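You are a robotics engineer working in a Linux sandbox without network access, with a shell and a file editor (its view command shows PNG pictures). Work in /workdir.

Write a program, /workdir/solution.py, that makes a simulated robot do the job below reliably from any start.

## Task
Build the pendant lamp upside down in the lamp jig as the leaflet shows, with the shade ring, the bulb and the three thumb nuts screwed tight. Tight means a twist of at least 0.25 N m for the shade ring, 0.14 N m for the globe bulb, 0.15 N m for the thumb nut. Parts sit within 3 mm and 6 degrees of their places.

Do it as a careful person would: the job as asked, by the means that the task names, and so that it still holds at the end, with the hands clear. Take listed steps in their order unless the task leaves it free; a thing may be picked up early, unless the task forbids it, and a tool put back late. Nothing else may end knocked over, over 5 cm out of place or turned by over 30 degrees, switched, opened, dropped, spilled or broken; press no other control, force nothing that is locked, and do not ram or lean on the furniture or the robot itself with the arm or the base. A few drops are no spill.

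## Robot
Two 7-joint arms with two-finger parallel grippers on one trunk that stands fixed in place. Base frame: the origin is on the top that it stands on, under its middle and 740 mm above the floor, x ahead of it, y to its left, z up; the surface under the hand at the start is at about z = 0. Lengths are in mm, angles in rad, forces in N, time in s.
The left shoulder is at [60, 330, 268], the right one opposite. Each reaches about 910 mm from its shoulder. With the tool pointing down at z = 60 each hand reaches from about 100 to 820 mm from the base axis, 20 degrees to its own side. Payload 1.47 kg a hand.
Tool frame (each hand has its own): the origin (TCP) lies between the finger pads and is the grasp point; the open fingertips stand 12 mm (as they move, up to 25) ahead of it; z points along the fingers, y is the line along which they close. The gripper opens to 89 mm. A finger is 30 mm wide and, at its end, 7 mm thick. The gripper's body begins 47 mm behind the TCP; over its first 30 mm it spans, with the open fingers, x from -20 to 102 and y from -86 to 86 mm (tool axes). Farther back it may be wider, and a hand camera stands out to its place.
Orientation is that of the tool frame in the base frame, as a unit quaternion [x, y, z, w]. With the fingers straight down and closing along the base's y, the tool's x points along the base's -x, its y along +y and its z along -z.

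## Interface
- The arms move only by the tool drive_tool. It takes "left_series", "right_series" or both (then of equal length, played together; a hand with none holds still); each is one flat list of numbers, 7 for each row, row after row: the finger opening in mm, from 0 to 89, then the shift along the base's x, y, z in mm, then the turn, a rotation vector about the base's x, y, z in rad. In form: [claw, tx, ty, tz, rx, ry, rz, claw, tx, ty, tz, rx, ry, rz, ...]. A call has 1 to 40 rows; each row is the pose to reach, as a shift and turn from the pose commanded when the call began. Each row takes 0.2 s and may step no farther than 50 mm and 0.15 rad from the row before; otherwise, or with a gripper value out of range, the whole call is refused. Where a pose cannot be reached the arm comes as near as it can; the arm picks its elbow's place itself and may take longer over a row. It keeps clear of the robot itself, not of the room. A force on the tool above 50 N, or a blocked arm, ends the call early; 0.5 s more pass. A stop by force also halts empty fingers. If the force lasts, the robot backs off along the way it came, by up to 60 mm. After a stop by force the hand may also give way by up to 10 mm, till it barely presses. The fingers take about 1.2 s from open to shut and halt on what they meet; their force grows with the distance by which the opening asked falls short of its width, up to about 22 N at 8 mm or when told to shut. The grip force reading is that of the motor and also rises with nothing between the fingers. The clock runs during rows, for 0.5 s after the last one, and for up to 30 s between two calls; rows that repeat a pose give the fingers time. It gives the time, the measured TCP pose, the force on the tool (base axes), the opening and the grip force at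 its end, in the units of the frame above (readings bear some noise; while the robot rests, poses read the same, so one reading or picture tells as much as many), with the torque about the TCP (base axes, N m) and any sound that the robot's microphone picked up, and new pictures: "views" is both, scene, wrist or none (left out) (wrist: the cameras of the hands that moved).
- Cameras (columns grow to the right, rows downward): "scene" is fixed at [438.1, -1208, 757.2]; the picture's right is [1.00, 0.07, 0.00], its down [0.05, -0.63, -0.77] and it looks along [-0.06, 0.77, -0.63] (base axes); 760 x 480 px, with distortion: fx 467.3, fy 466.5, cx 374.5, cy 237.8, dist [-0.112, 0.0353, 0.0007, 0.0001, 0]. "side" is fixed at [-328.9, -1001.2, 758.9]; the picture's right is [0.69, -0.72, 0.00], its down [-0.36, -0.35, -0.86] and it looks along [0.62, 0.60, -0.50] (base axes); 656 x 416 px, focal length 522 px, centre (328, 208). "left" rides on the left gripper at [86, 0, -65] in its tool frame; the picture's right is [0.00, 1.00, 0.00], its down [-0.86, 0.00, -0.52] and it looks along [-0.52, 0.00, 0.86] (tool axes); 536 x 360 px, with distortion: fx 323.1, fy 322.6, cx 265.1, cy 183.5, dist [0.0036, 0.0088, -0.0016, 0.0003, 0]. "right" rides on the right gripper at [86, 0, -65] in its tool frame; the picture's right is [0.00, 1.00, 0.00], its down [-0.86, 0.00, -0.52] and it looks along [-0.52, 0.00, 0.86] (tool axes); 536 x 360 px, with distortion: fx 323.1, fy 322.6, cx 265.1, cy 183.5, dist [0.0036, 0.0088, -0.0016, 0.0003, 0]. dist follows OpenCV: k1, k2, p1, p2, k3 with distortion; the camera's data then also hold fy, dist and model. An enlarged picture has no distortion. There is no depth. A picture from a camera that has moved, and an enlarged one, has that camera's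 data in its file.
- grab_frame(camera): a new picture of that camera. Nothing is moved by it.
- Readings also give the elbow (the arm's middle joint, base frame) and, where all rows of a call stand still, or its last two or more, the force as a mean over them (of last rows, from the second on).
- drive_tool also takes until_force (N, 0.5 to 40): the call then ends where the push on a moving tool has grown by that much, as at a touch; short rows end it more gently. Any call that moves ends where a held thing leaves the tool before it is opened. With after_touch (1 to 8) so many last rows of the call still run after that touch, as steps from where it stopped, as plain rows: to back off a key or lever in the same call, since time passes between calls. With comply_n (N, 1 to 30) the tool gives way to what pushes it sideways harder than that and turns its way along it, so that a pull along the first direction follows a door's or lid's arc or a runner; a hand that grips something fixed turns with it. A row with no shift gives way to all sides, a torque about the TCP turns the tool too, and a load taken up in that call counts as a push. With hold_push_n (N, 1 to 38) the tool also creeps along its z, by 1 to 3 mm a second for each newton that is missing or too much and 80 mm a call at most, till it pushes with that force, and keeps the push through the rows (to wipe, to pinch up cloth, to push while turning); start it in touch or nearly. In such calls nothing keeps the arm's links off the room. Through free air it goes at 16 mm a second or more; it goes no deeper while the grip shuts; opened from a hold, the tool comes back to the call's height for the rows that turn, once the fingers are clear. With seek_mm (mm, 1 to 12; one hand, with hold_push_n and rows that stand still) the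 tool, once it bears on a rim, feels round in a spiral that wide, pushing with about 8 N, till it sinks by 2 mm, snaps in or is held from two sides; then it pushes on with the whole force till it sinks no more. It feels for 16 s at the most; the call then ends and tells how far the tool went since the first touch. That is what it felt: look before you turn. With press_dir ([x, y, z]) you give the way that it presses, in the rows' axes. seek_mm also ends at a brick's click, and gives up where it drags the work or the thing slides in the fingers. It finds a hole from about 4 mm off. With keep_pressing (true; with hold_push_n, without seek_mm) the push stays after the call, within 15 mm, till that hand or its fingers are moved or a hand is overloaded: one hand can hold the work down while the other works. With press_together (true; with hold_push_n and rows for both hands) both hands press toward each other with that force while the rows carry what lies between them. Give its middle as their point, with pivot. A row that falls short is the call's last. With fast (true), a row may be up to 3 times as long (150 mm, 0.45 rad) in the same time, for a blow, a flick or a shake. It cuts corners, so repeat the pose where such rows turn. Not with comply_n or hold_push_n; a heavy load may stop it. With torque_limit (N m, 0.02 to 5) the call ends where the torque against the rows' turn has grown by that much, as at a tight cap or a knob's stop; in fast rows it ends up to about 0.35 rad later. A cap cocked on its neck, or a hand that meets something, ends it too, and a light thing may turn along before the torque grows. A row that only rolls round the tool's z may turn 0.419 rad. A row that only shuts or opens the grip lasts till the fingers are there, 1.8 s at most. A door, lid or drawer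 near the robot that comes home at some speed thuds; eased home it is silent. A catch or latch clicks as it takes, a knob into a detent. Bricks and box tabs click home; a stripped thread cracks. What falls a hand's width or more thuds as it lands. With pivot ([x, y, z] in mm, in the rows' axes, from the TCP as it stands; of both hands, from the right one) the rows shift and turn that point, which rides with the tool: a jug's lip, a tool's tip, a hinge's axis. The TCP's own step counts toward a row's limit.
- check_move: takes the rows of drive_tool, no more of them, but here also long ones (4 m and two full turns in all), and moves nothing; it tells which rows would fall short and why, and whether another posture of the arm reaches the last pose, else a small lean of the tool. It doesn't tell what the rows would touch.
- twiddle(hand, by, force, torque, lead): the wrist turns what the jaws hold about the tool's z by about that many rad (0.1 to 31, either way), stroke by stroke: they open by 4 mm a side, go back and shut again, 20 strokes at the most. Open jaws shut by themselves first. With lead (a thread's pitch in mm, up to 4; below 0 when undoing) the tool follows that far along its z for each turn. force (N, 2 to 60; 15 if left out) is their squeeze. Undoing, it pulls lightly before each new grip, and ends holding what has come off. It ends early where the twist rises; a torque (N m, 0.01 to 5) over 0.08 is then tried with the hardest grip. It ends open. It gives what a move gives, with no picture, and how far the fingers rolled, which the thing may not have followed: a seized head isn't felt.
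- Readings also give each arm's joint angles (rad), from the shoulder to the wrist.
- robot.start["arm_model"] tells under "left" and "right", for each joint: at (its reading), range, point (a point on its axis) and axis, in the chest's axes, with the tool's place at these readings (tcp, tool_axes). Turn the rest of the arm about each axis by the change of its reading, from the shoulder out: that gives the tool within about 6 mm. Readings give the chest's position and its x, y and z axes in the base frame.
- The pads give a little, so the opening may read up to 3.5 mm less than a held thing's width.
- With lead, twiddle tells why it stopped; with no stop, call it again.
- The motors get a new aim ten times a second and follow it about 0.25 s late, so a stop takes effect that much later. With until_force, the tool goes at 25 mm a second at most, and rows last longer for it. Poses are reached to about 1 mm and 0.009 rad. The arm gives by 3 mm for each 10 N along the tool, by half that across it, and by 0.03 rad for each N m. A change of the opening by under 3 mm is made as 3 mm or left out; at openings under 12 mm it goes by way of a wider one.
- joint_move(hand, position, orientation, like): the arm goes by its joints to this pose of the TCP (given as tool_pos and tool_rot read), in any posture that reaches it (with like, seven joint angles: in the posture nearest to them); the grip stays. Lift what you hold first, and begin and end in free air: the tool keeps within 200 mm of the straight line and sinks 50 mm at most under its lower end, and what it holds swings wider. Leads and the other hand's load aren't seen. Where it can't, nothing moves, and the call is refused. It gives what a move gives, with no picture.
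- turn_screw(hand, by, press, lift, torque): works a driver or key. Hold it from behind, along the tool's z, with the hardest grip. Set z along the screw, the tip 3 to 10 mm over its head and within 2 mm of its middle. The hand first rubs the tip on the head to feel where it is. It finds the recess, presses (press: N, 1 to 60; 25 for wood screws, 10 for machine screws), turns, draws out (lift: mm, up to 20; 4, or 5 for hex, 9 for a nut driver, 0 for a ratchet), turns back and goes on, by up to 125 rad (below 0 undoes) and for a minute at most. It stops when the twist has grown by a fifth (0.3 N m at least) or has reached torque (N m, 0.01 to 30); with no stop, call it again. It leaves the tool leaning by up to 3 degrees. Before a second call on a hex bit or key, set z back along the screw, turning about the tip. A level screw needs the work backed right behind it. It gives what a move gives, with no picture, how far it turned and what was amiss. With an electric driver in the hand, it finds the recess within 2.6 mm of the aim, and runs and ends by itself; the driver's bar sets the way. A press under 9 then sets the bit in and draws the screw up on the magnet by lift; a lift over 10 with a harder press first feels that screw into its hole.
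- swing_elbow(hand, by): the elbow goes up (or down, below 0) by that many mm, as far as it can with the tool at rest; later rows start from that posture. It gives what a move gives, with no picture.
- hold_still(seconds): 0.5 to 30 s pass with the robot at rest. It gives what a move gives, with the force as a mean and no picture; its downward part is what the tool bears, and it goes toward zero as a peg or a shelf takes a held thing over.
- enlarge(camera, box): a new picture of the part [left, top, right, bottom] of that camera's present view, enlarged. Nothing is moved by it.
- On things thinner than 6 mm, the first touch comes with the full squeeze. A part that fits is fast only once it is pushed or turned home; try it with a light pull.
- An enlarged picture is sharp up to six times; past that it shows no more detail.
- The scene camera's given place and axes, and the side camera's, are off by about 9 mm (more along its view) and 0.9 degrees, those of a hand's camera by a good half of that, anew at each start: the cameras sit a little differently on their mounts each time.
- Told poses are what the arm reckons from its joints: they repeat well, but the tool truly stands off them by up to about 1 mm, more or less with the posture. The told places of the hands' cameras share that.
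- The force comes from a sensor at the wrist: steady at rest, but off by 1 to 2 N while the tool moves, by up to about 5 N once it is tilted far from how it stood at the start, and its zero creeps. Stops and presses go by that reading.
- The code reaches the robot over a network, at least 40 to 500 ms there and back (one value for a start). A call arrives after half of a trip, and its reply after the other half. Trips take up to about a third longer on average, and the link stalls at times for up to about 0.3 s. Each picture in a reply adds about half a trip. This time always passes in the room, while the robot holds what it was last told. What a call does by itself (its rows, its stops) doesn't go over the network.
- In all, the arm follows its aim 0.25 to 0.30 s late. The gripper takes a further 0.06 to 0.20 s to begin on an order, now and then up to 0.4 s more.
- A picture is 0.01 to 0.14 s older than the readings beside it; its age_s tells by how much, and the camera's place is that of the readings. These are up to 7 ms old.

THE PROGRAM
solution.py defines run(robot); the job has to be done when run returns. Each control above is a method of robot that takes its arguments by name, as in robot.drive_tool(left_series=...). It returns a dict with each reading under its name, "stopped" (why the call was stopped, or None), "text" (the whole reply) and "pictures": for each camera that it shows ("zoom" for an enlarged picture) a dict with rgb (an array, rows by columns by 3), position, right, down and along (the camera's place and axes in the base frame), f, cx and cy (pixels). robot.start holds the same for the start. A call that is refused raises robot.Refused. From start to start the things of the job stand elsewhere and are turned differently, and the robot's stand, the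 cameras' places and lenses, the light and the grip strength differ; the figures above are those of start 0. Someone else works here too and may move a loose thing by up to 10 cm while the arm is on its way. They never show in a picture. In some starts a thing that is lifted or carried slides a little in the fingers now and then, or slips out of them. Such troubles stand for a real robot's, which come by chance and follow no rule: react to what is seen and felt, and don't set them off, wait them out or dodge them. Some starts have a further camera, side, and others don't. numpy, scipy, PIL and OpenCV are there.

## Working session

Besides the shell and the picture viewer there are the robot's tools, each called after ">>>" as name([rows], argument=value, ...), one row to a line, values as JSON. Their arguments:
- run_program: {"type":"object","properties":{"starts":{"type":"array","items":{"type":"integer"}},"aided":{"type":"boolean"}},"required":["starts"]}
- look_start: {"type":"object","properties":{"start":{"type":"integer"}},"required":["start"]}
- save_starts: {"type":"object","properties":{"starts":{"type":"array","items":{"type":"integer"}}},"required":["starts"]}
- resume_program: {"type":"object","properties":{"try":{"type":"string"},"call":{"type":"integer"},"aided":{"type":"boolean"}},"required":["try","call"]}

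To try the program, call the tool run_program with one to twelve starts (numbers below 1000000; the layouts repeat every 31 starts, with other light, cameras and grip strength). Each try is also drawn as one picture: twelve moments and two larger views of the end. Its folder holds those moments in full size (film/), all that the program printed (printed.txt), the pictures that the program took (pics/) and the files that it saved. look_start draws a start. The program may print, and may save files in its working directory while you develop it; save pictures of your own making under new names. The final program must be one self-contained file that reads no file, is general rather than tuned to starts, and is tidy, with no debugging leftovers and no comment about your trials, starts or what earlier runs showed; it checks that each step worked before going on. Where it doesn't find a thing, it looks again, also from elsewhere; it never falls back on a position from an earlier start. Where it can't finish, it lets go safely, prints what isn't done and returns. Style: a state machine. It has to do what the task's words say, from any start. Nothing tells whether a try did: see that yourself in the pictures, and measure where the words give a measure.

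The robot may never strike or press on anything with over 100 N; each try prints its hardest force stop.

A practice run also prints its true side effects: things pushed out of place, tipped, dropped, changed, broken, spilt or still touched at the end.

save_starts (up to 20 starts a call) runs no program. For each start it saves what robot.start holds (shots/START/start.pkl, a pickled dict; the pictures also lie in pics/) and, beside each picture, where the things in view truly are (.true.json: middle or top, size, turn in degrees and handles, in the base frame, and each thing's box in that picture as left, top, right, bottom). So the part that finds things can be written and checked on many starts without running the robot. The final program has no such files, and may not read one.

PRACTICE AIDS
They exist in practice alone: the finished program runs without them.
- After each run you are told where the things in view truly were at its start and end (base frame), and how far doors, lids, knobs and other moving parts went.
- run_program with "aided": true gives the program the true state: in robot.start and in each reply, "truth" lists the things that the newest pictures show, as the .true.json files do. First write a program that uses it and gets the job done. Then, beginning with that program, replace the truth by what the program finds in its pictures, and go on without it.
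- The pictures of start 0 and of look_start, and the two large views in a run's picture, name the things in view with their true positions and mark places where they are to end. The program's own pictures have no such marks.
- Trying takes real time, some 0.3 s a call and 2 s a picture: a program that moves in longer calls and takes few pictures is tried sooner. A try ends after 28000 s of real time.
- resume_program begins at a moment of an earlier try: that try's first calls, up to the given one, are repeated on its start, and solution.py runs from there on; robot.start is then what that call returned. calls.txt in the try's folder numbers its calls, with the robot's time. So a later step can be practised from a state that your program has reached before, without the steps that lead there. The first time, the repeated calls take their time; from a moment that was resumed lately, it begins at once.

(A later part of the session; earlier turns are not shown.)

```bash
cd /workdir/dev; cat src/60_plans.py src/70_scout.py
```

```text
# ---------------------------------------------------------------------------
# The parts: how each is held and where it goes
# ---------------------------------------------------------------------------

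class Thread(NamedTuple):
    lead: float
    torque: float
    squeeze: float


class Part(NamedTuple):
    """Heights are those of the underside, in the frame of the thing that the part goes onto."""
    onto: str
    width: float            # across the grip
    pads: tuple             # heights on its own axis at which the pads may lie
    past: float             # how far the fingertips reach past there
    slants: tuple           # degrees between the tool and its axis, for putting it on
    entry: float            # where it first meets the lamp
    stop: float             # how far down it goes without turning
    seat: float             # where it ends
    thread: Thread = None
    ways: int = 0           # in how many directions it fits, if not in all
    mouth: float = 19.0     # how far from its axis it meets the lamp
    play: tuple = ((1, 0.5, 2), (0.01, 0.03, 0))        # how it may sit off in the grip: shifts and turns


PARTS = {
    'socket': Part('jig', 38, (72, 84, 58), 12, (42, 34, 52), JIG_TOP, 15, 15, ways=2, mouth=16,
                   play=((1.5, 0.5, 2), (0.01, 0.04, 0.06))),
    'sleeve': Part('socket', 54, (22,), 10, (0,), SOCKET_TOP, 36, 36),
    'collar': Part('socket', 58, (7,), 5, (0,), SOCKET_TOP, 68, 68),
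    'shade': Part('socket', 17, (), 0, (), SOCKET_TOP, 80, 80, play=((2, 2, 2), (0.04, 0.04, 0.03))),
    'washer': Part('socket', 56, (2,), 2, (0,), SOCKET_TOP, 83, 83),
    'ring': Part('socket', 56, (8,), 5, (0,), SOCKET_TOP, 95, 87, Thread(3.0, 0.38, 20)),
    'bulb': Part('socket', 46, (GLOBE,), 11, (21, 27), SOCKET_TOP, 94, 80, Thread(3.0, 0.21, 15), mouth=0,
                 play=((1.5, 0.5, 1.5), (0.04, 0.06, 0))),
    'guard': Part('shade', 24, (62,), 6, (0,), STUD_TOP, SHADE_RIM, SHADE_RIM, ways=3, mouth=STUD_CIRCLE,
                  play=((1.5, 1.5, 1), (0.03, 0.03, 0.03))),
    'nut': Part('shade', 22, (9,), 6, (0,), STUD_TOP, 90.5, 83, Thread(1.25, 0.22, 15), mouth=3),
}
ORDER = [*PARTS, 'nut', 'nut']
LIFT = 55.0
LEANS = ((0, 0, 0), (1.5, 0, -7), (2, 15, 8), (2.5, 15, -4), (3.5, 30, 8))      # cost, slant, mm aside
ROLLS = ((0, 0), (0.3, 0), (-0.3, 0), (0.55, 6), (-0.55, 6))                    # rad about a lying part, mm less deep


class Grasp(NamedTuple):
    cost: float
    tool: Pose
    opening: float


def axial_grasp(part, azimuth, slant=0.0, camera_side=1, height=None, aside=0.0):
    """The tool in a part's frame: closing across its axis, the hand leaning out toward the azimuth.
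    The axis passes that far aside of the pads' middle; on a low part, their corners stay off the table."""
    out = heading(azimuth)
    z, lower = -out * np.sin(slant) - Z * np.cos(slant), out * np.cos(slant) - Z * np.sin(slant)
    past = (part.past - (15.5 - aside) * np.sin(slant)) / np.cos(slant) if part.pads[0] < 30 else part.past
    place = (height or part.pads[0]) * Z + (past - tip_reach(part.width)) * z - aside * lower
    return Pose(place, np.column_stack([camera_side * lower, np.cross(z, camera_side * lower), z]))


def rim_grasp(azimuth, camera_side):
    """The shade's rim between the fingers, with one fingertip bearing under the bowl."""
    out, slant = heading(azimuth), np.radians(42.5)
    z, x = -out * np.sin(slant) - Z * np.cos(slant), camera_side * np.cross(Z, out)
    return Pose((STUD_CIRCLE - 1) * out + (SHADE_RIM - 1.5) * Z + 13 * z, np.column_stack([x, np.cross(z, x), z]))


def grasps(thing, mounting):
    """The ways to take a thing as it lies: those from which it can be put on, or all that will carry it."""
    part, pose = PARTS[thing.kind], thing.pose
    if thing.kind == 'shade':
        return [Grasp(2 * abs(off), pose * rim_grasp(a + np.pi / 3 + off, side), 44)
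                for a in around(3) for off in (0, 0.25, -0.25, 0.5, -0.5) for side in (1, -1)]
    slants, tools = list(np.radians(part.slants)), []
    if pose.tilt > 0.4:
        upward = np.arctan2(pose.R[2, 1], pose.R[2, 0])
        slants = slants if mounting else [pose.tilt, pose.tilt - 0.35, pose.tilt + 0.35, *slants]
        for (k, slant), (j, height), (roll, less), side in product(enumerate(slants), enumerate(part.pads), ROLLS, (1, -1)):
            if not mounting or side > 0 and not less:
                tool = axial_grasp(part, upward + roll, slant, side, height)
                tools.append((0.6 * (k + j) + 4 * abs(roll), tool.shifted(-less * tool.axis)))
    elif slants[0]:
        tools = [(0.6 * k, axial_grasp(part, azimuth, slant)) for (k, slant), azimuth in product(enumerate(slants), YAWS)]
    else:
        square = thing.kind in ('washer', 'guard') or mounting and part.thread
        for (cost, degrees, aside), azimuth, side in product(LEANS[:1] if square else LEANS, YAWS, (1, -1)):
            if cost or side > 0:
                tools.append((cost, axial_grasp(part, azimuth, np.radians(degrees), side, aside=aside)))
    return [Grasp(cost + more, pose * tool, part.width + extra) for cost, tool in tools for extra, more in ((18, 0), (8, 2))]


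class Errand(NamedTuple):
    """One arm takes one thing to the lamp or, if a spot is given, there."""
    arm: Arm
    thing: Thing
    opening: float
    approach: Approach
    spot: Pose = None


class Planner:
    """Chooses what to fetch next, with which arm and how."""

    def __init__(self, bench, arms):
        self.bench, self.arms = bench, arms
        self.mounted, self.moves = [], Counter()

    @property
    def loose(self):
        """The parts that are still to go on, in the leaflet's order."""
        return [thing for kind in PARTS for thing in self.bench.all(kind) if thing not in self.mounted]

    def stud(self, nut):
        """The stud of a nut that is on, or else the next free one."""
        nuts = [thing for thing in self.mounted if thing.kind == 'nut'] + [nut]
        return STUDS[nuts.index(nut)]

    def place(self, thing, height, yaw=0.0):
        """The thing's pose on the lamp with its underside at this height."""
        aside = self.stud(thing) if thing.kind == 'nut' else 0
        return self.bench.one(PARTS[thing.kind].onto).pose * upright(aside + height * Z, yaw)

    def standing(self, thing):
        """The thing's pose, reckoned from the foot of the axis that it belongs on."""
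        return self.place(thing, 0).inverse() * thing.pose

    def square_up(self):
        """Takes the parts on the lamp to sit just where the jig puts them, each turned as it is."""
        for thing in self.mounted:
            thing.pose = self.place(thing, PARTS[thing.kind].seat, self.standing(thing).yaw)

    def lamp_with(self, count):
        """The poses that the next so many parts will have on the lamp."""
        poses = {}
        for thing in self.loose[:count]:
            with imagining(poses):
                poses[thing] = self.place(thing, PARTS[thing.kind].seat)
        return poses

    def puttings(self, arm, thing, grasp, poses, up):
        """Approaches that bring the thing, held by this grasp, to one of the poses."""
        width = PARTS[thing.kind].width
        goals = [(0, (pose * grasp.inverse()).shifted(3 * Z)) for pose in poses]
        return arm.approaches(goals, up=up - 3, openings=(width, width + 12), ignore=[thing])

    def mountings(self, arm, thing, grasp):
        part = PARTS[thing.kind]
        poses = [self.place(thing, part.stop, yaw) for yaw in around(part.ways or len(YAWS))]
        return self.puttings(arm, thing, grasp, poses, part.entry - part.stop + LIFT)

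    def takings(self, arm, thing, choices):
        """Yields (approach, opening) for those of the grasps that the arm can make, best first."""
        width = PARTS[thing.kind].width
        for opening in sorted({grasp.opening for grasp in choices}, reverse=True):
            goals = [(grasp.cost, grasp.tool) for grasp in choices if grasp.opening == opening]
            for approach in arm.approaches(goals, back=HOVER, openings=(width, opening), ignore=[thing]):
                yield approach, opening

    def effort(self, thing):
        """How awkward it is to pick the thing up at all."""
        takings = [next(self.takings(arm, thing, grasps(thing, False)), None) for arm in self.arms]
        return min([taking[0].cost for taking in takings if taking], default=np.inf)

    def to_mount(self, thing, arms=None):
        """The best errand that takes the thing straight to the lamp, or None."""
        errands = []
        for arm in arms or self.arms:
            for approach, opening in islice(self.takings(arm, thing, grasps(thing, True)), 30 if thing.kind == 'socket' else 8):
                mounting = next(self.mountings(arm, thing, approach.goal.inverse() * thing.pose), None)
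                if mounting:
                    errands.append((approach.cost + mounting.cost + 0.5 * arm.parked, Errand(arm, thing, opening, approach)))
                    if mounting.cost < 1.5:
                        break
        return min(errands, key=lambda pair: pair[0])[1] if errands else None

    def free_spots(self, thing):
        """Bare places on the top that the finished lamp leaves open, the nearest roomy ones first."""
        across = [other.middle[1] for other in self.bench.things]
        spots = np.array([(x, y, 8) for x in np.arange(180, 560, 20) for y in np.arange(min(across), max(across), 20)])
        room = np.min([self.bench.distance(spots + z * Z, [thing]) for z in (0, 70)], 0) - thing.shape.extent
        from_lamp = np.linalg.norm((spots - self.bench.one('jig').pose.p)[:, :2], axis=1)
        way = np.linalg.norm(spots - thing.middle, axis=1)
        good = (room > 25) & (from_lamp > 215) & self.bench.open_top(spots)
        good &= np.min([column_distance(spots, shoulder) for shoulder in self.bench.shoulders], 0) > 140
        chosen = []
        for k in np.argsort(way + 6 * np.maximum(0, 55 - room)):
            if good[k] and all(flat_distance(spots[k], other) > 55 for other in chosen):
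                chosen.append(spots[k] * (X + Y))
        return chosen[:24]

    def restings(self, thing, grasp, spot):
        """Poses in which the thing may be laid on the spot; long things lie, pointing away from the robot first."""
        if thing.kind not in LYING:
            return [upright(spot, thing.pose.yaw)]
        hand = -grasp.inverse().axis
        lying = resting(thing.kind, LYING[thing.kind]) * upright((0, 0, 0), np.pi - np.arctan2(hand[1], hand[0]))
        return [upright(spot, np.pi + yaw) * lying for yaw in (0, 0.8, -0.8, 1.6, -1.6)]

    def to_set_aside(self, thing, arms=None):
        """An errand that takes the thing to where it can be mounted from when its turn comes, or None."""
        if self.moves[thing] >= 4:
            return None
        takings = [(arm, *taking) for arm in arms or self.arms for taking in islice(self.takings(arm, thing, grasps(thing, False)), 1)]
        takings.sort(key=lambda taking: taking[1].cost + 0.5 * taking[0].parked)
        lamp = self.lamp_with(min(self.loose.index(thing), len(self.loose) - len(self.bench.all('nut'))))
        for spot, (arm, approach, opening) in product(self.free_spots(thing), takings):
            grasp = approach.goal.inverse() * thing.pose
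            for pose in self.restings(thing, grasp, spot):
                if next(self.layings(arm, thing, grasp, pose), None):
                    with imagining({**lamp, thing: pose}):
                        errand = self.to_mount(thing)
                    if errand and errand.approach.cost < 3:
                        return Errand(arm, thing, opening, approach, pose)
        return None

    def layings(self, arm, thing, grasp, pose):
        poses = [pose] if pose.tilt > 0.4 else [pose * upright((0, 0, 0), yaw) for yaw in YAWS]
        return self.puttings(arm, thing, grasp, poses, LIFT)

    def to_free(self, thing):
        """An errand that sets the thing aside or, failing that, a neighbour that hems it in."""
        neighbours = [other for other in self.loose if flat_distance(other.middle, thing.middle) < 130]
        neighbours.sort(key=lambda other: flat_distance(other.middle, thing.middle))
        return next(filter(None, (self.to_set_aside(other) for other in neighbours)), None)

    def next_errand(self):
        """First clears away what the next part would cover, then fetches that part."""
        thing, *later = self.loose
        for other in later if thing.kind in ('socket', 'sleeve', 'collar', 'shade', 'guard') else ():
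            if flat_distance(other.middle, self.bench.one('jig').middle) < 300:
                with imagining(self.lamp_with(1)):
                    afterwards = self.effort(other)
                covered = afterwards > 4 and afterwards >= self.effort(other) + 1
                errand = covered and (self.to_free if afterwards == np.inf else self.to_set_aside)(other)
                if errand:
                    return errand
        return self.to_mount(thing) or self.to_free(thing)


# ---------------------------------------------------------------------------
# Keeping track of things
# ---------------------------------------------------------------------------

class Scout:
    """Keeps the bench up to date from pictures."""

    def __init__(self, bench, planner):
        self.bench, self.planner = bench, planner

    @property
    def missing(self):
        present = Counter(thing.kind for thing in self.bench.things)
        return list((Counter([*LOOKS, 'nut', 'nut']) - present).elements())

    def discover(self, pictures, low=(60, -800), high=(740, 850)):
        """Adds to the bench those of the missing things that show between these corners."""
        view = PlanView(pictures, low, high)
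        for kind in self.missing:
            allowed, jig = self.bench.open_top(view.points), self.bench.one('jig')
            if jig:
                allowed &= (np.abs(view.points[..., 1] - jig.pose.p[1]) < 620) & (view.points[..., 0] < jig.pose.p[0] + 280)
            thing, _ = find(kind, view, allowed, self.bench.things)
            if thing:
                self.bench.add(thing)

    def sight(self, thing, pictures, reach):
        """Finds a loose thing again within that far of where it was; it keeps its turn about its axis if it can."""
        others, old = self.bench.besides(thing), thing.pose
        found = Thing(thing.kind, old)
        quality = fit_resting(found, pictures, others, 2.5)
        if quality < SURE_FIT:
            half = reach + thing.shape.extent + 20
            view = PlanView(pictures, thing.middle - half, thing.middle + half)
            near = np.linalg.norm((view.points - thing.middle)[..., :2], axis=-1) < reach
            rival, rival_quality = find(thing.kind, view, near & self.bench.open_top(view.points), others)
            if rival_quality > quality:
                found, quality = rival, rival_quality
        if quality > FAIR_FIT:
            kept = swing(old.axis, found.pose.axis) @ old.R
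            period = np.pi if thing.kind == 'socket' else LOOKS[thing.kind].period
            spin = wrap(Pose(R=kept.T @ found.pose.R).yaw, period) if period else 0
            thing.pose = Pose(found.pose.p, kept @ turn(Z * spin))
        return quality > FAIR_FIT

    def review(self, pictures, place):
        """Finds anew the loose things round the place, and forgets those that ought to show but do not."""
        for thing in self.planner.loose:
            in_view = max(p.sees(thing.pose(thing.shape.hull) + Z, self.bench.besides(thing)).mean() for p in pictures)
            if flat_distance(thing.middle, place) < 260 and in_view > 0.7 and not self.sight(thing, pictures, 40):
                self.bench.things.remove(thing)

    def refine(self, thing, pictures, frame, shifts, turns, others):
        """Fits the thing's pose, trying a wider doubt as well; False if it does not show."""
        pose, quality, _ = fit(thing, pictures, Freedom(frame, shifts, turns), others)
        wide = Thing(thing.kind, fit(thing, pictures, Freedom(frame, 4 * np.array(shifts), 4 * np.array(turns)), others)[0])
        far_pose, far_quality, _ = fit(wide, pictures, Freedom(frame, shifts, turns), others)
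        if far_quality > quality + 0.05:
            pose, quality = far_pose, far_quality
        if quality > GOOD_FIT:
            thing.pose = pose
        return quality > GOOD_FIT

    def sight_load(self, arm, picture):
        """Measures how the load sits in the grip."""
        thing, tool = arm.load, picture.tool
        thing.pose = tool * arm.grasp
        axis = thing.pose.axis
        across = unit(np.cross(tool.R[:, 1], axis))
        frame = Pose(tool(Z * (tip_reach(arm.gap) - 8)), np.column_stack([across, np.cross(axis, across), axis]))
        if not self.refine(thing, [picture], frame, *PARTS[thing.kind].play, self.bench.besides(thing)):
            raise Trouble(f'the {thing.kind} does not show in the grip')
        arm.grasp = tool.inverse() * thing.pose

    def sight_seat(self, thing, pictures):
        """Measures by how little that which the thing goes onto stands off its place; the lamp moves with it."""
        self.planner.square_up()
        part = PARTS[thing.kind]
        seen = base = self.bench.one(part.onto)
        others, frame = self.bench.things, base.pose * upright(part.entry * Z)
        if thing.kind == 'nut':
            seen, others = Thing('stud', self.planner.place(thing, 0)), [thing]
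        turns = {'jig': (0, 0, 0.02), 'shade': (0.008, 0.008, 0.02), 'stud': (0, 0, 0.025)}.get(seen.kind, (0, 0, 0))
        pose, quality, count = fit(seen, pictures, Freedom(frame, (1.5, 1.5, 0.5), turns), others)
        motion = pose * seen.pose.inverse()
        if quality > GOOD_FIT and count > 40 and np.linalg.norm(motion(frame.p) - frame.p) < 4.5:
            for other in self.planner.mounted or [base]:
                other.pose = motion * other.pose

    def sight_placed(self, thing, pictures):
        """Measures a thing that has been let go on the lamp; False if it does not show there."""
        if thing.kind in ('shade', 'ring', 'bulb'):
            turn_studs(self.bench.one('shade'), pictures[-1])
        height = self.planner.standing(thing).p[2]
        self.sight_seat(thing, pictures)
        thing.pose = self.planner.place(thing, height, self.planner.standing(thing).yaw)
        lean = 0.06 if thing.kind == 'bulb' else 0.015
        shows = self.refine(thing, pictures, thing.pose, (1, 1, 2.5), (lean, lean, 0.02 * (thing.shape.extent > 100)),
                            self.bench.besides(thing))
        pose = self.planner.standing(thing)
        return shows and np.linalg.norm(pose.p[:2]) < 4.5 and pose.tilt < 8 * lean
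```

```bash
cd /workdir/dev; cat src/90_job.py; cat e12.py
```

```text
# ---------------------------------------------------------------------------
# The job
# ---------------------------------------------------------------------------

class State(Enum):
    SURVEY = auto()         # look over the whole bench
    SEARCH = auto()         # look from further places for what is missing
    PLAN = auto()           # choose the next errand
    APPROACH = auto()       # hover by the thing and see where it is now
    GRIP = auto()
    SET_ASIDE = auto()
    ALIGN = auto()          # hover over the lamp and measure load and seat
    INSERT = auto()
    CHECK = auto()          # see how the part sits on the lamp
    SCREW = auto()
    RECOVER = auto()
    FINISH = auto()
    DONE = auto()


SURVEY_HEIGHT = 330.0
MOST_TROUBLES, MOST_ERRANDS, MOST_TWIDDLES = 30, 90, 14


class Job:
    def __init__(self, robot):
        link, self.bench = Link(robot), Bench()
        self.left, self.right = self.arms = [Arm(link, side, self.bench) for side in ('left', 'right')]
        self.left.other, self.right.other = self.right, self.left
        self.bench.left_bound = max(self.bench.left_bound, self.left.pose.p[1] + 140)
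        self.planner = Planner(self.bench, self.arms)
        self.scout = Scout(self.bench, self.planner)
        self.errand = self.goal = self.first_grasp = self.placed = self.failed = None
        self.stations, self.troubles, self.errands = [], Counter(), 0
        self.twiddles = self.tight = 0

    def run(self):
        state = State.SURVEY
        while state is not State.DONE:
            try:
                state = getattr(self, state.name.lower())()
            except Trouble as trouble:
                print(f'{state.name}: {trouble}')
                self.troubles[self.errand and self.errand.thing] += 1
                if state is not State.RECOVER:
                    self.failed = state
                state = State.RECOVER if sum(self.troubles.values()) < MOST_TROUBLES else State.FINISH

    # -- finding things

    def survey(self):
        pictures = []
        for arm, y in ((self.right, -560), (self.left, 330), (self.right, -250)):
            pictures += arm.look_around((360, y, SURVEY_HEIGHT))
        self.right.park()
        pictures += self.left.look_around((360, 60, SURVEY_HEIGHT))
        for arm in self.arms:
            arm.eye.calibrate([picture for picture in pictures if picture.eye is arm.eye])
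        self.scout.discover(pictures)
        return self.begin_search() if self.scout.missing else State.PLAN

    def begin_search(self, first=None):
        """Lays out the places to look from, the nearest to the first one first."""
        jig = self.bench.one('jig')
        middle = jig.pose.p[1] if jig else 0
        self.stations = [np.array([x, middle + y, 0]) for x in (280, 470) for y in (0, 220, -220, 440, -440)]
        if first is not None:
            first = np.array([np.clip(first[0], 260, 500), first[1], 0])
            self.stations = [first, *sorted(self.stations, key=lambda place: flat_distance(place, first))]
        return State.SEARCH

    def lose(self, thing):
        print(f'Looking for the {thing.kind}.')
        self.bench.things.remove(thing)
        self.placed = None
        return self.begin_search(thing.middle)

    def arm_over(self, place):
        """The arm that best gets above the place, if any does."""
        costs = {arm: min([cost for yaw in YAWS[::4] for cost, _ in arm.postures(tool_down(place, yaw))], default=np.inf)
                 + arm.parked for arm in self.arms}
        arm = min(costs, key=costs.get)
        return arm if costs[arm] < np.inf else None

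    def search(self):
        if not self.stations:
            return State.PLAN
        place = self.stations.pop(0) + SURVEY_HEIGHT * Z
        arm = self.arm_over(place)
        if arm:
            arm.other.park()
            pictures = arm.look_around(place)
            self.scout.review(pictures, place)
            self.scout.discover(pictures, np.maximum(place - 380, (60, -2000, 0)), place + 380)
        return State.SEARCH if not arm or {'jig', *PARTS} & set(self.scout.missing) else State.PLAN

    # -- fetching

    def plan(self):
        done = len(self.planner.mounted)
        self.errands += 1
        if done == len(ORDER) or self.errands > MOST_ERRANDS:
            return State.FINISH
        if 'jig' in self.scout.missing or [thing.kind for thing in self.planner.loose[:1]] != [ORDER[done]]:
            return State.FINISH
        self.errand = self.planner.next_errand()
        return State.APPROACH if self.errand else State.FINISH

    def approach(self):
        arm, thing, opening, approach, spot = self.errand
        arm.other.park()
        arm.set_opening(opening)
        if not arm.travel(approach):
            arm.barred.append(approach.goal)
            return State.PLAN
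        expected, pictures = thing.pose, [arm.look()]
        if thing is not self.placed and not self.scout.sight(thing, pictures, 150):
            return self.lose(thing)
        seen = thing.pose
        if thing.kind == 'socket':
            seen = Pose(seen.p, swing(expected.axis, seen.axis) @ expected.R)
        self.goal = seen * expected.inverse() * approach.goal
        moved = np.linalg.norm(self.goal.p - approach.goal.p) > 12 or angle_between(self.goal.axis, approach.goal.axis) > 0.15
        if moved or arm.hand_room(self.goal, approach.hover, (PARTS[thing.kind].width, opening), [thing]) < -0.5:
            return State.PLAN
        if not spot and not next(self.planner.mountings(arm, thing, self.goal.inverse() * thing.pose), None):
            return State.PLAN
        return State.GRIP

    def grip(self):
        arm, thing, opening, approach, spot = self.errand
        width, goal = PARTS[thing.kind].width, self.goal
        arm.expect(arm.drive(goal.shifted(-(HOVER - 10) * goal.axis)))
        if arm.feel(goal, goal.axis, 4.0) > 2.5:
            arm.barred.append(approach.goal)
            raise Trouble(f'the fingers do not get to the {thing.kind}')
        arm.set_opening(width - 9 if width > 20 else 0)
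        if abs(arm.gap + 1 - width) > 3.5:
            raise Trouble(f'the fingers have missed the {thing.kind}')
        if thing.kind != 'shade':
            off_middle = arm.pose.inverse()(thing.pose(PARTS[thing.kind].pads[0] * Z))[1]
            thing.pose = thing.pose.shifted(-off_middle * arm.pose.R[:, 1])
        arm.take(thing)
        self.first_grasp, self.placed = arm.grasp, None
        arm.expect(arm.shift(40 * Z, step=12, rest=2))
        self.expect_load()
        return State.SET_ASIDE if spot else State.ALIGN

    def expect_load(self):
        if not self.errand.arm.holds():
            raise Trouble(f'the {self.errand.thing.kind} has left the grip')

    def set_aside(self):
        """Lays the load down just as it was taken up; if it has tipped in the grip, the table rights it."""
        arm, thing, _, _, spot = self.errand
        planner, grasp = self.planner, self.first_grasp
        poses = [spot] * bool(spot) + [pose for place in planner.free_spots(thing) for pose in planner.restings(thing, grasp, place)]
        goal = arm.go(way for pose in poses for way in islice(planner.layings(arm, thing, grasp, pose), 2)).goal
        self.expect_load()
        arm.expect(arm.drive(goal.shifted(30 * Z)))
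        if arm.feel(goal.shifted(-7 * Z), -Z, 1.5) > 11 + 3 * self.troubles[thing]:
            self.errand = self.errand._replace(spot=None)
            arm.barred.append(goal)
            raise Trouble(f'the {thing.kind} does not get down to the table')
        planner.moves[thing] += 1
        thing.pose = goal.shifted(-3 * Z) * grasp
        arm.let_go(PARTS[thing.kind].width + 12)
        return State.PLAN if self.scout.sight(thing, [arm.look()], 100) else self.lose(thing)

    # -- mounting

    def height(self, thing):
        """How high the thing's underside stands on the lamp, toward the side where it is highest."""
        pose = self.planner.standing(thing)
        return pose.p[2] + 0.75 * PARTS[thing.kind].mouth * pose.tilt

    def aim(self, height, aside=(0, 0, 0), twist=0.0):
        """The tool's pose that holds the load square over its seat, with the underside at this height."""
        arm, thing = self.errand[:2]
        ways, yaw = PARTS[thing.kind].ways, self.planner.standing(thing).yaw
        if ways:
            yaw += twist - wrap(yaw, 2 * np.pi / ways)
        return self.planner.place(thing, height, yaw).shifted(aside) * arm.grasp.inverse()

    def measure_load(self):
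        """Takes a picture, which it gives, and sees in it how the load sits in the grip."""
        arm, thing = self.errand[:2]
        self.expect_load()
        picture = arm.look()
        self.scout.sight_load(arm, picture)
        if angle_between(self.first_grasp.axis, arm.grasp.axis) > 0.16 or np.linalg.norm(self.first_grasp.p - arm.grasp.p) > 14:
            raise Trouble(f'the {thing.kind} has slid in the grip')
        return picture

    def align(self):
        arm, thing = self.errand[:2]
        pictures = []
        if thing.kind == 'socket':
            turn_tab(thing, [self.measure_load()], [])
            arm.take(thing)
        arm.go(self.planner.mountings(arm, thing, arm.grasp))
        for _ in range(2):
            if pictures:
                arm.expect(arm.drive(self.aim(PARTS[thing.kind].entry + 22), step=20))
            pictures.append(self.measure_load())
            if thing.kind != 'shade':
                self.scout.sight_seat(thing, pictures)
        return State.INSERT

    def nudges(self):
        """Shifts and twists to try, wider after each trouble; the camera is least sure along its line of sight."""
        arm, thing = self.errand[:2]
        part, size = PARTS[thing.kind], (2.2 if thing.kind == 'shade' else 1.2) * (1 + 0.7 * (self.troubles[thing] % 3))
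        twists = [sign * size / part.mouth for sign in (0, 1, -1)] if part.ways else [0]
        return [(0 * Z, twist) for twist in twists] + [(size * heading(arm.pose.yaw + k * np.pi / 3), 0) for k in (0, 3, 1, 4, 2, 5)]

    def lower(self, height, enough, nudge):
        """Lowers the load toward this height; tells whether it has got far enough."""
        arm, thing = self.errand[:2]
        arm.feel(self.aim(height, *nudge), -Z, 0.7 if thing.kind == 'shade' or self.height(thing) - height < 15 else 1.5)
        self.measure_load()
        return self.height(thing) < enough

    def insert(self):
        arm, thing = self.errand[:2]
        part, nudges = PARTS[thing.kind], self.nudges()
        enough = (part.entry + part.stop) / 2 if part.thread else part.stop + 3.5
        while nudges:
            nudge = nudges.pop(0)
            arm.settle(self.aim(part.entry + 4, *nudge))
            if self.lower(part.entry - 4, part.entry - 1.8, nudge) and self.lower(part.stop - 3, enough, nudge):
                self.placed, self.twiddles, self.tight = thing, 0, 0
                arm.let_go(44 if thing.kind == 'shade' else part.width + 10)
                return State.CHECK
            if self.planner.standing(thing).tilt > 0.05:
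                nudges.sort(key=lambda other: other[0] @ thing.pose.axis)
            self.lift_off()
        raise Trouble(f'the {thing.kind} does not go on')

    def lift_off(self):
        """Draws the load straight up till it is clear of the lamp."""
        arm, thing = self.errand[:2]
        arm.expect(arm.shift(max(PARTS[thing.kind].entry + 4 - self.planner.standing(thing).p[2], 1) * Z, step=6))

    def square_on(self, thing, yaw):
        """The tool's pose for turning a part that stands on its thread."""
        return self.planner.place(thing, self.height(thing), yaw) * axial_grasp(PARTS[thing.kind], 0)

    def look_down_on(self, top, afresh):
        """A picture from above this point; if asked for afresh, from another side than the last."""
        arm, place = self.errand.arm, top + Z * (HOVER + 10)
        if afresh or angle_between(arm.pose.axis, -Z) > 0.1 or flat_distance(arm.pose.p, top) > 12:
            last, arm = arm.pose.R[:, 0], self.arm_over(place) or arm
            self.errand = self.errand._replace(arm=arm)
            arm.other.park()
            goals = [tool_down(place, yaw) for yaw in YAWS]
            arm.go(arm.approaches([(3 * afresh * abs(goal.R[:, 0] @ last + 0.5), goal) for goal in goals]))
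        return arm.look()

    def check(self):
        thing, pictures = self.errand.thing, []
        part, top = PARTS[thing.kind], thing.pose(thing.shape.hull[:, 2].max() * Z)
        for _ in range(3):
            pictures.append(self.look_down_on(top, bool(pictures)))
            if self.scout.sight_placed(thing, pictures):
                break
        else:
            return self.lose(thing)
        seated = self.height(thing) < part.seat + 3
        if part.thread and not (seated and self.tight >= 2):
            return State.SCREW if self.twiddles < MOST_TWIDDLES else State.FINISH
        if not seated:
            print(f'The {thing.kind} stands too high.')
            return State.PLAN
        self.planner.mounted.append(thing)
        self.placed = None
        return State.PLAN

    def screw(self):
        arm, thing = self.errand[:2]
        part, self.twiddles = PARTS[thing.kind], self.twiddles + 1
        goal = self.square_on(thing, (arm.pose.inverse() * self.square_on(thing, 0)).yaw)
        lean = (thing.pose(part.pads[0] * Z) - goal.p) * (X + Y)
        arm.set_opening(part.width + 12 + 2 * np.linalg.norm(lean))
        if np.linalg.norm(lean) > 3:
            goals = [self.square_on(thing, yaw) for yaw in YAWS]
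            goal = arm.go(arm.approaches([(abs(lean @ goal.R[:, 0]), goal) for goal in goals], back=HOVER)).goal
        arm.expect(arm.drive(goal.shifted(-50 * goal.axis)))
        if arm.feel(goal, goal.axis, 4.0) > 2.5:
            raise Trouble(f'the fingers do not get round the {thing.kind}')
        arm.settle(goal)
        thread, top = part.thread, arm.pose.p[2]
        if self.tight >= 2:
            arm.act('twiddle', hand=arm.side, by=-4, force=thread.squeeze, lead=-thread.lead)
            self.tight = 0
        stopped = arm.act('twiddle', hand=arm.side, by=31, force=thread.squeeze, torque=thread.torque, lead=thread.lead)
        self.tight = self.tight + 1 if stopped and 'torque asked for' in stopped else 0
        thing.pose = self.planner.place(thing, max(self.height(thing) - top + arm.pose.p[2], part.seat))
        arm.let_go(part.width + 12)
        return State.CHECK

    # -- trouble and the end

    def recover(self):
        """Backs off, and takes up the work where that is safe."""
        if self.failed in (State.SURVEY, State.SEARCH, State.PLAN):
            return self.failed
        arm, thing, opening, _, _ = self.errand
        if arm.holds():
            if self.failed is State.INSERT:
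                self.lift_off()
            arm.shift(20 * Z, step=10)
            return State.ALIGN if self.failed is State.INSERT and self.troubles[thing] % 3 else State.SET_ASIDE
        dropped = arm.load is not None
        arm.let_go(max(opening, arm.gap))
        if self.placed:
            return State.CHECK
        return self.lose(thing) if dropped else self.begin_search(thing.middle)

    def finish(self):
        for arm in self.arms:
            with suppress(Trouble):
                if arm.holds():
                    self.set_aside()
            with suppress(Trouble):
                if arm.holds():
                    arm.feel(arm.pose.shifted(-arm.pose.p[2] * Z), -Z, 3.0)
                    arm.let_go(arm.gap + 14)
        for arm in sorted(self.arms, key=lambda arm: arm.parked):
            with suppress(Trouble):
                arm.park()
        undone = ORDER[len(self.planner.mounted):]
        print(f'Not done: {", ".join(undone)}.' if undone else 'The lamp is built.')
        return State.DONE


def run(robot):
    Job(robot).run()
import pickle,time
NAMES = {'lamp socket': 'socket', 'neck sleeve': 'sleeve', 'brass collar': 'collar', 'dome shade': 'shade', 'heat washer': 'washer', 'wire guard': 'guard', 'shade ring': 'ring', 'globe bulb': 'bulb', 'thumb nut': 'nut', 'socket block': 'block', 'washer rest': 'rest', 'lamp leaflet': 'leaflet'}
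def true_thing(t):
    k = NAMES[t['name']]; c = np.array(t['centre']); yaw = np.radians(t['yaw'])
    if k == 'leaflet':
        return Thing(k, upright(c * (1, 1, 0) - 96.5 * heading(yaw + np.pi / 2), yaw + np.pi / 2))
    if k in ('shade', 'guard'):
        yaw += np.pi / 2; c = c - heading(yaw) * (10 if k == 'guard' else 0); c[2] = t['size'][2] / 2 if c[2] < 50 else c[2]
    if t['tilt'] > 20:
        Rm = turn(Z * (yaw + np.pi)) @ turn(Y * np.radians(t['tilt']))
        return Thing(k, Pose(c - Rm[:, 2] * t['size'][2] / 2, Rm))
    return Thing(k, upright(c - Z * t['size'][2] / 2, yaw))
def run(robot):
    j=Job(robot); seed=int(abs(robot.start['left_tool_pos'][0])*10); rnd=np.random.default_rng(seed); t0=time.time()
    for t in robot.start['truth']:
        if t['name'] in NAMES: j.bench.add(true_thing(t))
    j.bench.add(Thing('jig',upright((405,-130,0),np.pi/2)))
    if not j.bench.one('leaflet'): j.bench.add(Thing('leaflet',upright((560,-150,0))))
    D=[]; ok=0; kind=['bulb','socket','ring'][seed%3]
    for kind in (kind,'ring','collar','sleeve'):
        t=j.bench.one(kind)
        if not t or (kind=='socket' and t.pose.tilt>0.3): continue
        tk=[(a,*x) for a in j.arms for x in islice(j.planner.takings(a,t,grasps(t,False)),1)]
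        if not tk: continue
        a,ap,op=min(tk,key=lambda x:x[1].cost); j.errand=Errand(a,t,op,ap); a.other.park(); a.set_opening(op)
        try:
            if not a.travel(ap): continue
            j.goal=ap.goal; j.grip(); break
        except Trouble as e: print(e); a.let_go(op); j.bench.things.remove(t)
    sg=1 if a.side=='left' else -1; print(kind,a.gap); a.shift(120*Z)
    while ok<40 and len(D)<260 and time.time()-t0<1000:
        p=np.array([rnd.uniform(170,480),sg*rnd.uniform(-150,450),rnd.uniform(90,380)])
        sl=0 if rnd.random()<0.25 else np.radians(rnd.choice([21,27,42,58,rnd.uniform(10,65)]))
        R=turn(Z*rnd.uniform(0,7))@turn(Y*sl)@tool_down((0,0,0),0 if rnd.random()<0.7 and sl else rnd.uniform(0,7)).R
        if sl and R[2,0]<-0.3 and rnd.random()<0.8: R=R@turn(Z*np.pi)
        g=Pose(p,R); ps=a.postures(g)
        if not ps: continue
        q1=ps[rnd.integers(min(5,len(ps)))][1]; q1=a.follow(q1,g)
        if q1 is None or q1[1]<-0.95: continue
        q0=a.joints; sh=np.linspace(0,1,int(4+np.abs(q1-q0).max()/0.04))[:,None]; q=q0+(q1-q0)*sh; pl,fr,_,_=a.chain.forward(q)
        dev=np.linalg.norm(pl-pl[0]-(pl[-1]-pl[0])*sh,axis=1).max(); sink=pl[[0,-1],2].min()-pl[:,2].min()
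        if dev>230 or sink>65 or (dev<60 and sink<5 and rnd.random()<0.6): continue
        room,free=a.clearances(q)
        if room.min()<30 or free.min()<min(10,free[0]-3,max(free[-1]-3,0)): continue
        p0=a.pose.p; st=a.swing_to(g,q1); ok+=not st
        D.append(dict(side=a.side,q0=q0,q1=q1,p0=p0,goal=(g.p,g.R),st=st,q=a.joints,other=a.other.joints,gap=a.gap,kind=kind,holds=a.holds(),time=a.link.reading['time'],text=a.link.reading['text'][:400] if not st else ''))
        pickle.dump((D,robot.start['arm_model'],robot.start['chest position'],robot.start['chest axes']),open('jm.pkl','wb'))
        if st and not st.startswith('refused'): print(st); break
    print(a.side,ok,len(D))
```

```bash
cd /workdir/dev; cat src/10_geometry.py src/15_shapes.py
```

```text
from collections import Counter
from contextlib import contextmanager, suppress
from enum import Enum, auto
from functools import cache, cached_property
from itertools import islice, product
from typing import NamedTuple

import cv2
import numpy as np
from scipy import ndimage
from scipy.optimize import least_squares
from scipy.spatial.transform import Rotation

cv2.setNumThreads(1)

# ---------------------------------------------------------------------------
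# Geometry (mm, rad)
# ---------------------------------------------------------------------------

X, Y, Z = np.eye(3)
DOWN = np.diag([-1.0, 1.0, -1.0])


def unit(v):
    v = np.asarray(v, float)
    return v / np.maximum(np.linalg.norm(v, axis=-1, keepdims=True), 1e-12)


def turn(vector):
    return Rotation.from_rotvec(vector).as_matrix()


def turn_vector(matrix):
    return Rotation.from_matrix(matrix).as_rotvec()


def swing(a, b):
    """The smallest rotation that takes direction a to direction b."""
    return turn(unit(np.cross(a, b) + 1e-9 * X) * angle_between(a, b))


def angle_between(a, b):
    return float(np.arccos(np.clip(unit(a) @ unit(b), -1, 1)))


def wrap(angle, period=2 * np.pi):
    return (angle + period / 2) % period - period / 2


def heading(angle):
    angle = np.asarray(angle, float)
    return np.stack([np.cos(angle), np.sin(angle), 0 * angle], -1)


def flat_distance(a, b):
    return float(np.hypot(a[0] - b[0], a[1] - b[1]))


class Pose:
    def __init__(self, p=(0, 0, 0), R=np.eye(3)):
        self.p, self.R = np.array(p, float), np.array(R, float)

    def __mul__(self, other):
        return Pose(self.R @ other.p + self.p, self.R @ other.R)

    def __call__(self, points):
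        return np.asarray(points, float) @ self.R.T + self.p

    def inverse(self):
        return Pose(-self.R.T @ self.p, self.R.T)

    def shifted(self, by):
        return Pose(self.p + by, self.R)

    def turned(self, rotation, about=None):
        about = self.p if about is None else about
        return Pose(about + rotation @ (self.p - about), rotation @ self.R)

    @property
    def axis(self):
        return self.R[:, 2]

    @property
    def yaw(self):
        return float(np.arctan2(self.R[1, 0], self.R[0, 0]))

    @property
    def tilt(self):
        return angle_between(self.axis, Z)


def upright(p, yaw=0.0):
    return Pose(p, turn(Z * yaw))


def tool_down(p, yaw):
    return Pose(p, turn(Z * yaw) @ DOWN)


# ---------------------------------------------------------------------------
# Solids: each gives a signed distance and the edges that an eye may see
# ---------------------------------------------------------------------------

NOTHING = np.zeros((0, 3))


def around(count):
    return np.linspace(0, 2 * np.pi, count, endpoint=False)


class Lathe:
    """A solid of revolution about z. Rims are (r, z) circles that show; walls are chains whose outlines show."""

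    def __init__(self, profile, rims=(), walls=(), at=(0, 0, 0), opaque=True):
        profile, self.rims, self.at = np.array(profile, float), rims, np.array(at, float)
        self.walls = [pair for chain in walls for pair in zip(chain, chain[1:])]
        self.bulky, self.opaque, self.cell = True, opaque, 0.25
        self.low, self.high = np.array([0.0, profile[:, 1].min() - 4]), profile.max(0) + 4
        mask = np.zeros(np.ceil((self.high - self.low) / self.cell).astype(int)[::-1] + 1, np.uint8)
        cv2.fillPoly(mask, [np.round((profile - self.low) / self.cell * 16).astype(np.int32)], 1, shift=4)
        outside, inside = (cv2.distanceTransform(m, cv2.DIST_L2, 5) for m in (1 - mask, mask))
        self.grid = (outside - np.maximum(inside - 1, 0)) * self.cell
        spokes = heading(around(8 + int(self.high[0] / 8)))
        corners = cv2.approxPolyDP(cv2.convexHull(profile.astype(np.float32)), 1.5, True)[:, 0]
        self.hull = np.vstack([r * spokes + z * Z for r, z in corners if r > 0.25 * (self.high[0] - 4)]) + self.at

    def distance(self, points):
        points = points - self.at
        rz = np.stack([np.hypot(points[..., 0], points[..., 1]), points[..., 2]], -1)
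        near = np.clip(rz, self.low, self.high)
        index = np.round((near - self.low) / self.cell).astype(int)
        return self.grid[index[..., 1], index[..., 0]] + np.linalg.norm(rz - near, axis=-1)

    def edges(self, eye):
        eye = eye - self.at
        points, tangents = [NOTHING], [NOTHING]
        for r, z in self.rims:
            angles = around(int(np.clip(3 * r, 24, 120)))
            points.append(r * heading(angles) + z * Z)
            tangents.append(heading(angles + np.pi / 2))
        reach, bearing = np.hypot(eye[0], eye[1]), np.arctan2(eye[1], eye[0])
        for (r0, z0), (r1, z1) in self.walls:
            dr, dz = r1 - r0, z1 - z0
            cosine = (r0 + dr * (eye[2] - z0) / dz) / max(reach, 1e-6)
            if abs(cosine) < 1:
                count = max(1, int(np.hypot(dr, dz) / 1.5))
                t = (np.arange(count)[:, None] + 0.5) / count
                for out in heading(bearing + np.arccos(cosine) * np.array([1, -1])):
                    points.append((r0 + t * dr) * out + (z0 + t * dz) * Z)
                    tangents.append(np.tile(unit(dr * out + dz * Z), (count, 1)))
        return np.vstack(points) + self.at, np.vstack(tangents)


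class Ball:
    bulky = opaque = True

    def __init__(self, at, radius):
        self.at, self.radius = np.array(at, float), radius
        self.hull = self.at + radius * unit([d for d in np.array(list(np.ndindex(3, 3, 3))) - 1 if d.any()])

    def distance(self, points):
        return np.linalg.norm(points - self.at, axis=-1) - self.radius

    def edges(self, eye):
        sight, sine = unit(eye - self.at), self.radius / np.linalg.norm(eye - self.at)
        ring = heading(around(80)) @ swing(Z, sight).T
        return self.at + self.radius * (sine * sight + np.sqrt(1 - sine ** 2) * ring), np.cross(sight, ring)


class Slab:
    """A box; shows is 'all', 'top' (the edges of its upper face) or None. One that is not solid is a slot."""

    def __init__(self, low, high, shows=None, pose=Pose(), solid=True):
        self.low, self.high = np.minimum(low, high).astype(float), np.maximum(low, high).astype(float)
        self.shows, self.pose, self.bulky, self.opaque = shows, pose, solid, solid
        self.hull = pose(self.low + (self.high - self.low) * np.array(list(np.ndindex(2, 2, 2))))

    def distance(self, points):
        d = np.abs((points - self.pose.p) @ self.pose.R - (self.low + self.high) / 2) - (self.high - self.low) / 2
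        return np.linalg.norm(np.maximum(d, 0), axis=-1) + np.minimum(d.max(-1), 0)

    def edges(self, eye):
        points, tangents = [NOTHING], [NOTHING]
        size = self.high - self.low
        for axis in range(3) if self.shows else ():
            count = int(np.clip(size[axis] / 1.5, 2, 30))
            for corner in np.ndindex(2, 2, 2):
                if not corner[axis] and (self.shows == 'all' or corner[2]):
                    steps = np.outer((np.arange(count) + 0.75) / (count + 0.5), np.eye(3)[axis])
                    points.append(self.low + size * (corner + steps))
                    tangents.append(np.tile(np.eye(3)[axis], (count, 1)))
        return self.pose(np.vstack(points)), np.vstack(tangents) @ self.pose.R.T


class Plate:
    """A convex outline of (x, z) corners, that thick along y, with a round hole (z, radius) through it."""
    bulky = opaque = True

    def __init__(self, corners, thickness, hole):
        self.corners, self.half, self.hole = np.array(corners, float) @ [X, Z], thickness / 2, hole
        self.ends = np.roll(self.corners, -1, 0)
        self.normals = unit(np.cross(Y, self.corners - self.ends))
        self.hull = np.vstack([self.corners + side * self.half * Y for side in (1, -1)])

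    def distance(self, points):
        outline = (points @ self.normals.T - (self.corners * self.normals).sum(1)).max(-1)
        hole = self.hole[1] - np.hypot(points[..., 0], points[..., 2] - self.hole[0])
        return np.max([outline, hole, np.abs(points[..., 1]) - self.half], 0)

    def edges(self, eye):
        ring, lines = heading(around(30))[:, [0, 2, 1]], []
        points = [self.hole[1] * ring + self.hole[0] * Z + side * self.half * Y for side in (1, -1)]
        tangents = [np.cross(Y, ring)] * 2
        for a, b in zip(self.corners, self.ends):
            lines += [(a + side * self.half * Y, b + side * self.half * Y) for side in (1, -1)] + [(a - self.half * Y, a + self.half * Y)]
        for a, b in lines:
            count = int(np.linalg.norm(b - a) / 1.3)
            points.append(np.linspace(a, b, count + 2)[1:-1])
            tangents.append(np.tile(unit(b - a), (count, 1)))
        return np.vstack(points), np.vstack(tangents)


class Wire:
    """A thin rod through these points; it shows, but hides nothing."""
    bulky = opaque = False
    hull = NOTHING

    def __init__(self, points, radius):
        self.points, self.tangents, self.radius = (points[1:] + points[:-1]) / 2, unit(np.diff(points, axis=0)), radius

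    def edges(self, eye):
        aside = self.radius * unit(np.cross(self.tangents, eye - self.points))
        return np.vstack([self.points + aside, self.points - aside]), np.vstack([self.tangents] * 2)


class Shape:
    """Several solids; the hands keep off them by a further margin."""

    def __init__(self, *solids, margin=0.0):
        self.solids, self.margin = solids, margin
        self.hull = np.vstack([solid.hull for solid in solids])
        self.middle = (self.hull.min(0) + self.hull.max(0)) / 2
        self.extent = np.linalg.norm(self.hull - self.middle, axis=1).max() + 2

    def distance(self, points, to_sight=False):
        return np.min([solid.distance(points) for solid in self.solids
                       if (solid.opaque if to_sight else solid.bulky)], 0) - self.margin * (not to_sight)

    def edges(self, eye):
        points, tangents = zip(*(solid.edges(eye) for solid in self.solids))
        return np.vstack(points), np.vstack(tangents)


class Thing:
    def __init__(self, kind, pose, shape=None):
        self.kind, self.pose, self.shape = kind, pose, shape or SHAPES[kind]

    @property
    def middle(self):
        return self.pose(self.shape.middle)

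    def distance(self, points, to_sight=False):
        return self.shape.distance((points - self.pose.p) @ self.pose.R, to_sight)


# ---------------------------------------------------------------------------
# The things on the bench; each frame sits on the axis, at the underside
# ---------------------------------------------------------------------------

def tube(inner, outer, height, bevel=0.8, foot=0.9, at=(0, 0, 0)):
    """Its outer wall begins at the height of the foot."""
    outside = [(outer, foot), (outer, height - bevel)]
    rims = outside + [(outer - bevel, height), (inner + bevel, height), (inner, height - bevel), (inner, min(foot, 2))]
    return Lathe([(inner + bevel, 0), (outer - foot, 0)] + rims, rims, [outside] * (height > 8), at)


JIG_TOP, TAB, SOCKET_TOP = 45.0, 30.0, 102.0
SHADE_RIM, STUD_CIRCLE, STUD_TOP = 80.0, 110.0, 94.0
GLOBE, GLOBE_RADIUS = 60.0, 24.0
KNOB_FOOT, KNOB_TOP = 52.0, 69.0
STUDS = STUD_CIRCLE * heading(around(3))
LEAFLET_FACE = Pose(R=turn(Y * np.radians(35)))

BOWL = [(41 + 58.5 * np.sin(a), 80 - 80 * np.cos(a)) for a in np.linspace(0, 1.533, 16)]
NECK = [(4, 0), (10, 3.5), (13, 6.7), (13, 22), (13.3, 23), (14.1, 28), (15.8, 35), (18.8, 43), (21, 48)]
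ARCH = np.linspace(0.14, np.pi / 2, 22)[:, None]

SHAPES = {
    'jig': Shape(Slab((-45, -40, 0), (45, 40, JIG_TOP), 'top'), Slab((-60, -11, 0), (60, 11, 6)),
                 Slab((-13.8, -3.7, 20), (13.8, 3.7, JIG_TOP), 'top', solid=False)),
    'block': Shape(Slab((-75, -35, 0), (75, 35, 38), 'top')),
    'rest': Shape(Slab((-37.5, -37.5, 0), (37.5, 37.5, 3), 'top'),
                  *(Slab((12 * side, -37.5, 0), (20 * side, 37.5, 15), 'top') for side in (1, -1))),
    'leaflet': Shape(Slab((0, -210, 0), (120, 210, 322), pose=LEAFLET_FACE),
                     *(Wire(LEAFLET_FACE(np.linspace(a, b, 40)), 0) for a, b in (
                         ((0, -210, 2), (0, 210, 2)), ((0, -210, 2), (0, -210, 200)), ((0, 210, 2), (0, 210, 200)))),
                     margin=6),
    'socket': Shape(Lathe([(0, TAB), (23.6, TAB), (24.8, 31), (24.8, 34.7), (23.6, 36), (19.1, 36), (19.1, 99.7), (17.5, SOCKET_TOP),
                           (13.9, SOCKET_TOP), (13.9, 79.5), (0, 79.5)],
                          [(19, 99.6), (13.9, SOCKET_TOP), (13.9, 79.5), (5.1, 79.5), (24.8, 34.7), (24.8, 31), (19.1, 36), (23.6, TAB)],
                          [[(19.1, 37), (19.1, 81)], [(18.9, 84), (18.9, 99)]]),
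                    Plate([(-13.05, TAB), (-13.05, 3.5), (-9.6, 0), (9.6, 0), (13.05, 3.5), (13.05, TAB)], 5.8, (13.4, 7.1))),
    'sleeve': Shape(tube(19.45, 27.05, 32, 0.6)),
    'collar': Shape(tube(19.5, 29, 12)),
    'washer': Shape(tube(19.4, 27.9, 3.6, 0.1, 1.8)),
    'ring': Shape(tube(19.3, 28.4, 14)),
    'nut': Shape(tube(3, 11.25, 16, foot=5.5)),
    'bulb': Shape(Ball((0, 0, GLOBE), GLOBE_RADIUS),
                  Lathe([(0, 0)] + NECK + [(0, 48)], [(13, 6.7), (13.3, 22.8)], [NECK])),
    'shade': Shape(Lathe([(19.7, 0)] + BOWL + [(120, 77), (120, 80), (98, 80)] + [(r - 1.5, z + 2 - z / 40) for r, z in BOWL[::-1]]
                         + [(19.7, 2)], [(98, 80), (120, 80), (19.7, 2)], [BOWL]),
                   *(Lathe([(0, 80), (3, 80), (3, 93), (2, STUD_TOP), (0, STUD_TOP)], [(2.8, 93.3)], [[(3, 81), (3, 93)]], at)
                     for at in STUDS)),
    'stud': Shape(Lathe([(0, 80), (11, 80), (11, 83), (3, 83), (3, 93), (2, STUD_TOP), (0, STUD_TOP)],
                        [(11, 82.5), (2.8, 93.3), (2, STUD_TOP)], [[(3, 84), (3, 93)]])),
    'guard': Shape(Lathe([(0, 46), (60, 36), (92, 0), (100, 0), (90, 26), (62, 44), (0, 55)], opaque=False),
                   Lathe([(0, KNOB_FOOT), (12, KNOB_FOOT), (12, 68), (11, KNOB_TOP), (0, KNOB_TOP)],
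                         [(12, 68), (11, KNOB_TOP)], [[(12, 55), (12, 68)]]),
                   Lathe([(96.4, 2), (98.2, 0.2), (100, 2), (98.2, 3.8)]),
                   Wire(98.2 * heading(np.linspace(0, 2 * np.pi, 91)) + 2 * Z, 1.95),
                   *(Wire(98.2 * np.sin(ARCH) * heading(a + np.pi / 6) + (2 + 50 * np.cos(ARCH)) * Z, 1.45) for a in around(6)),
                   *(tube(3.6, 11, 3, 0.7, 0.7, at) for at in STUDS)),
}
```

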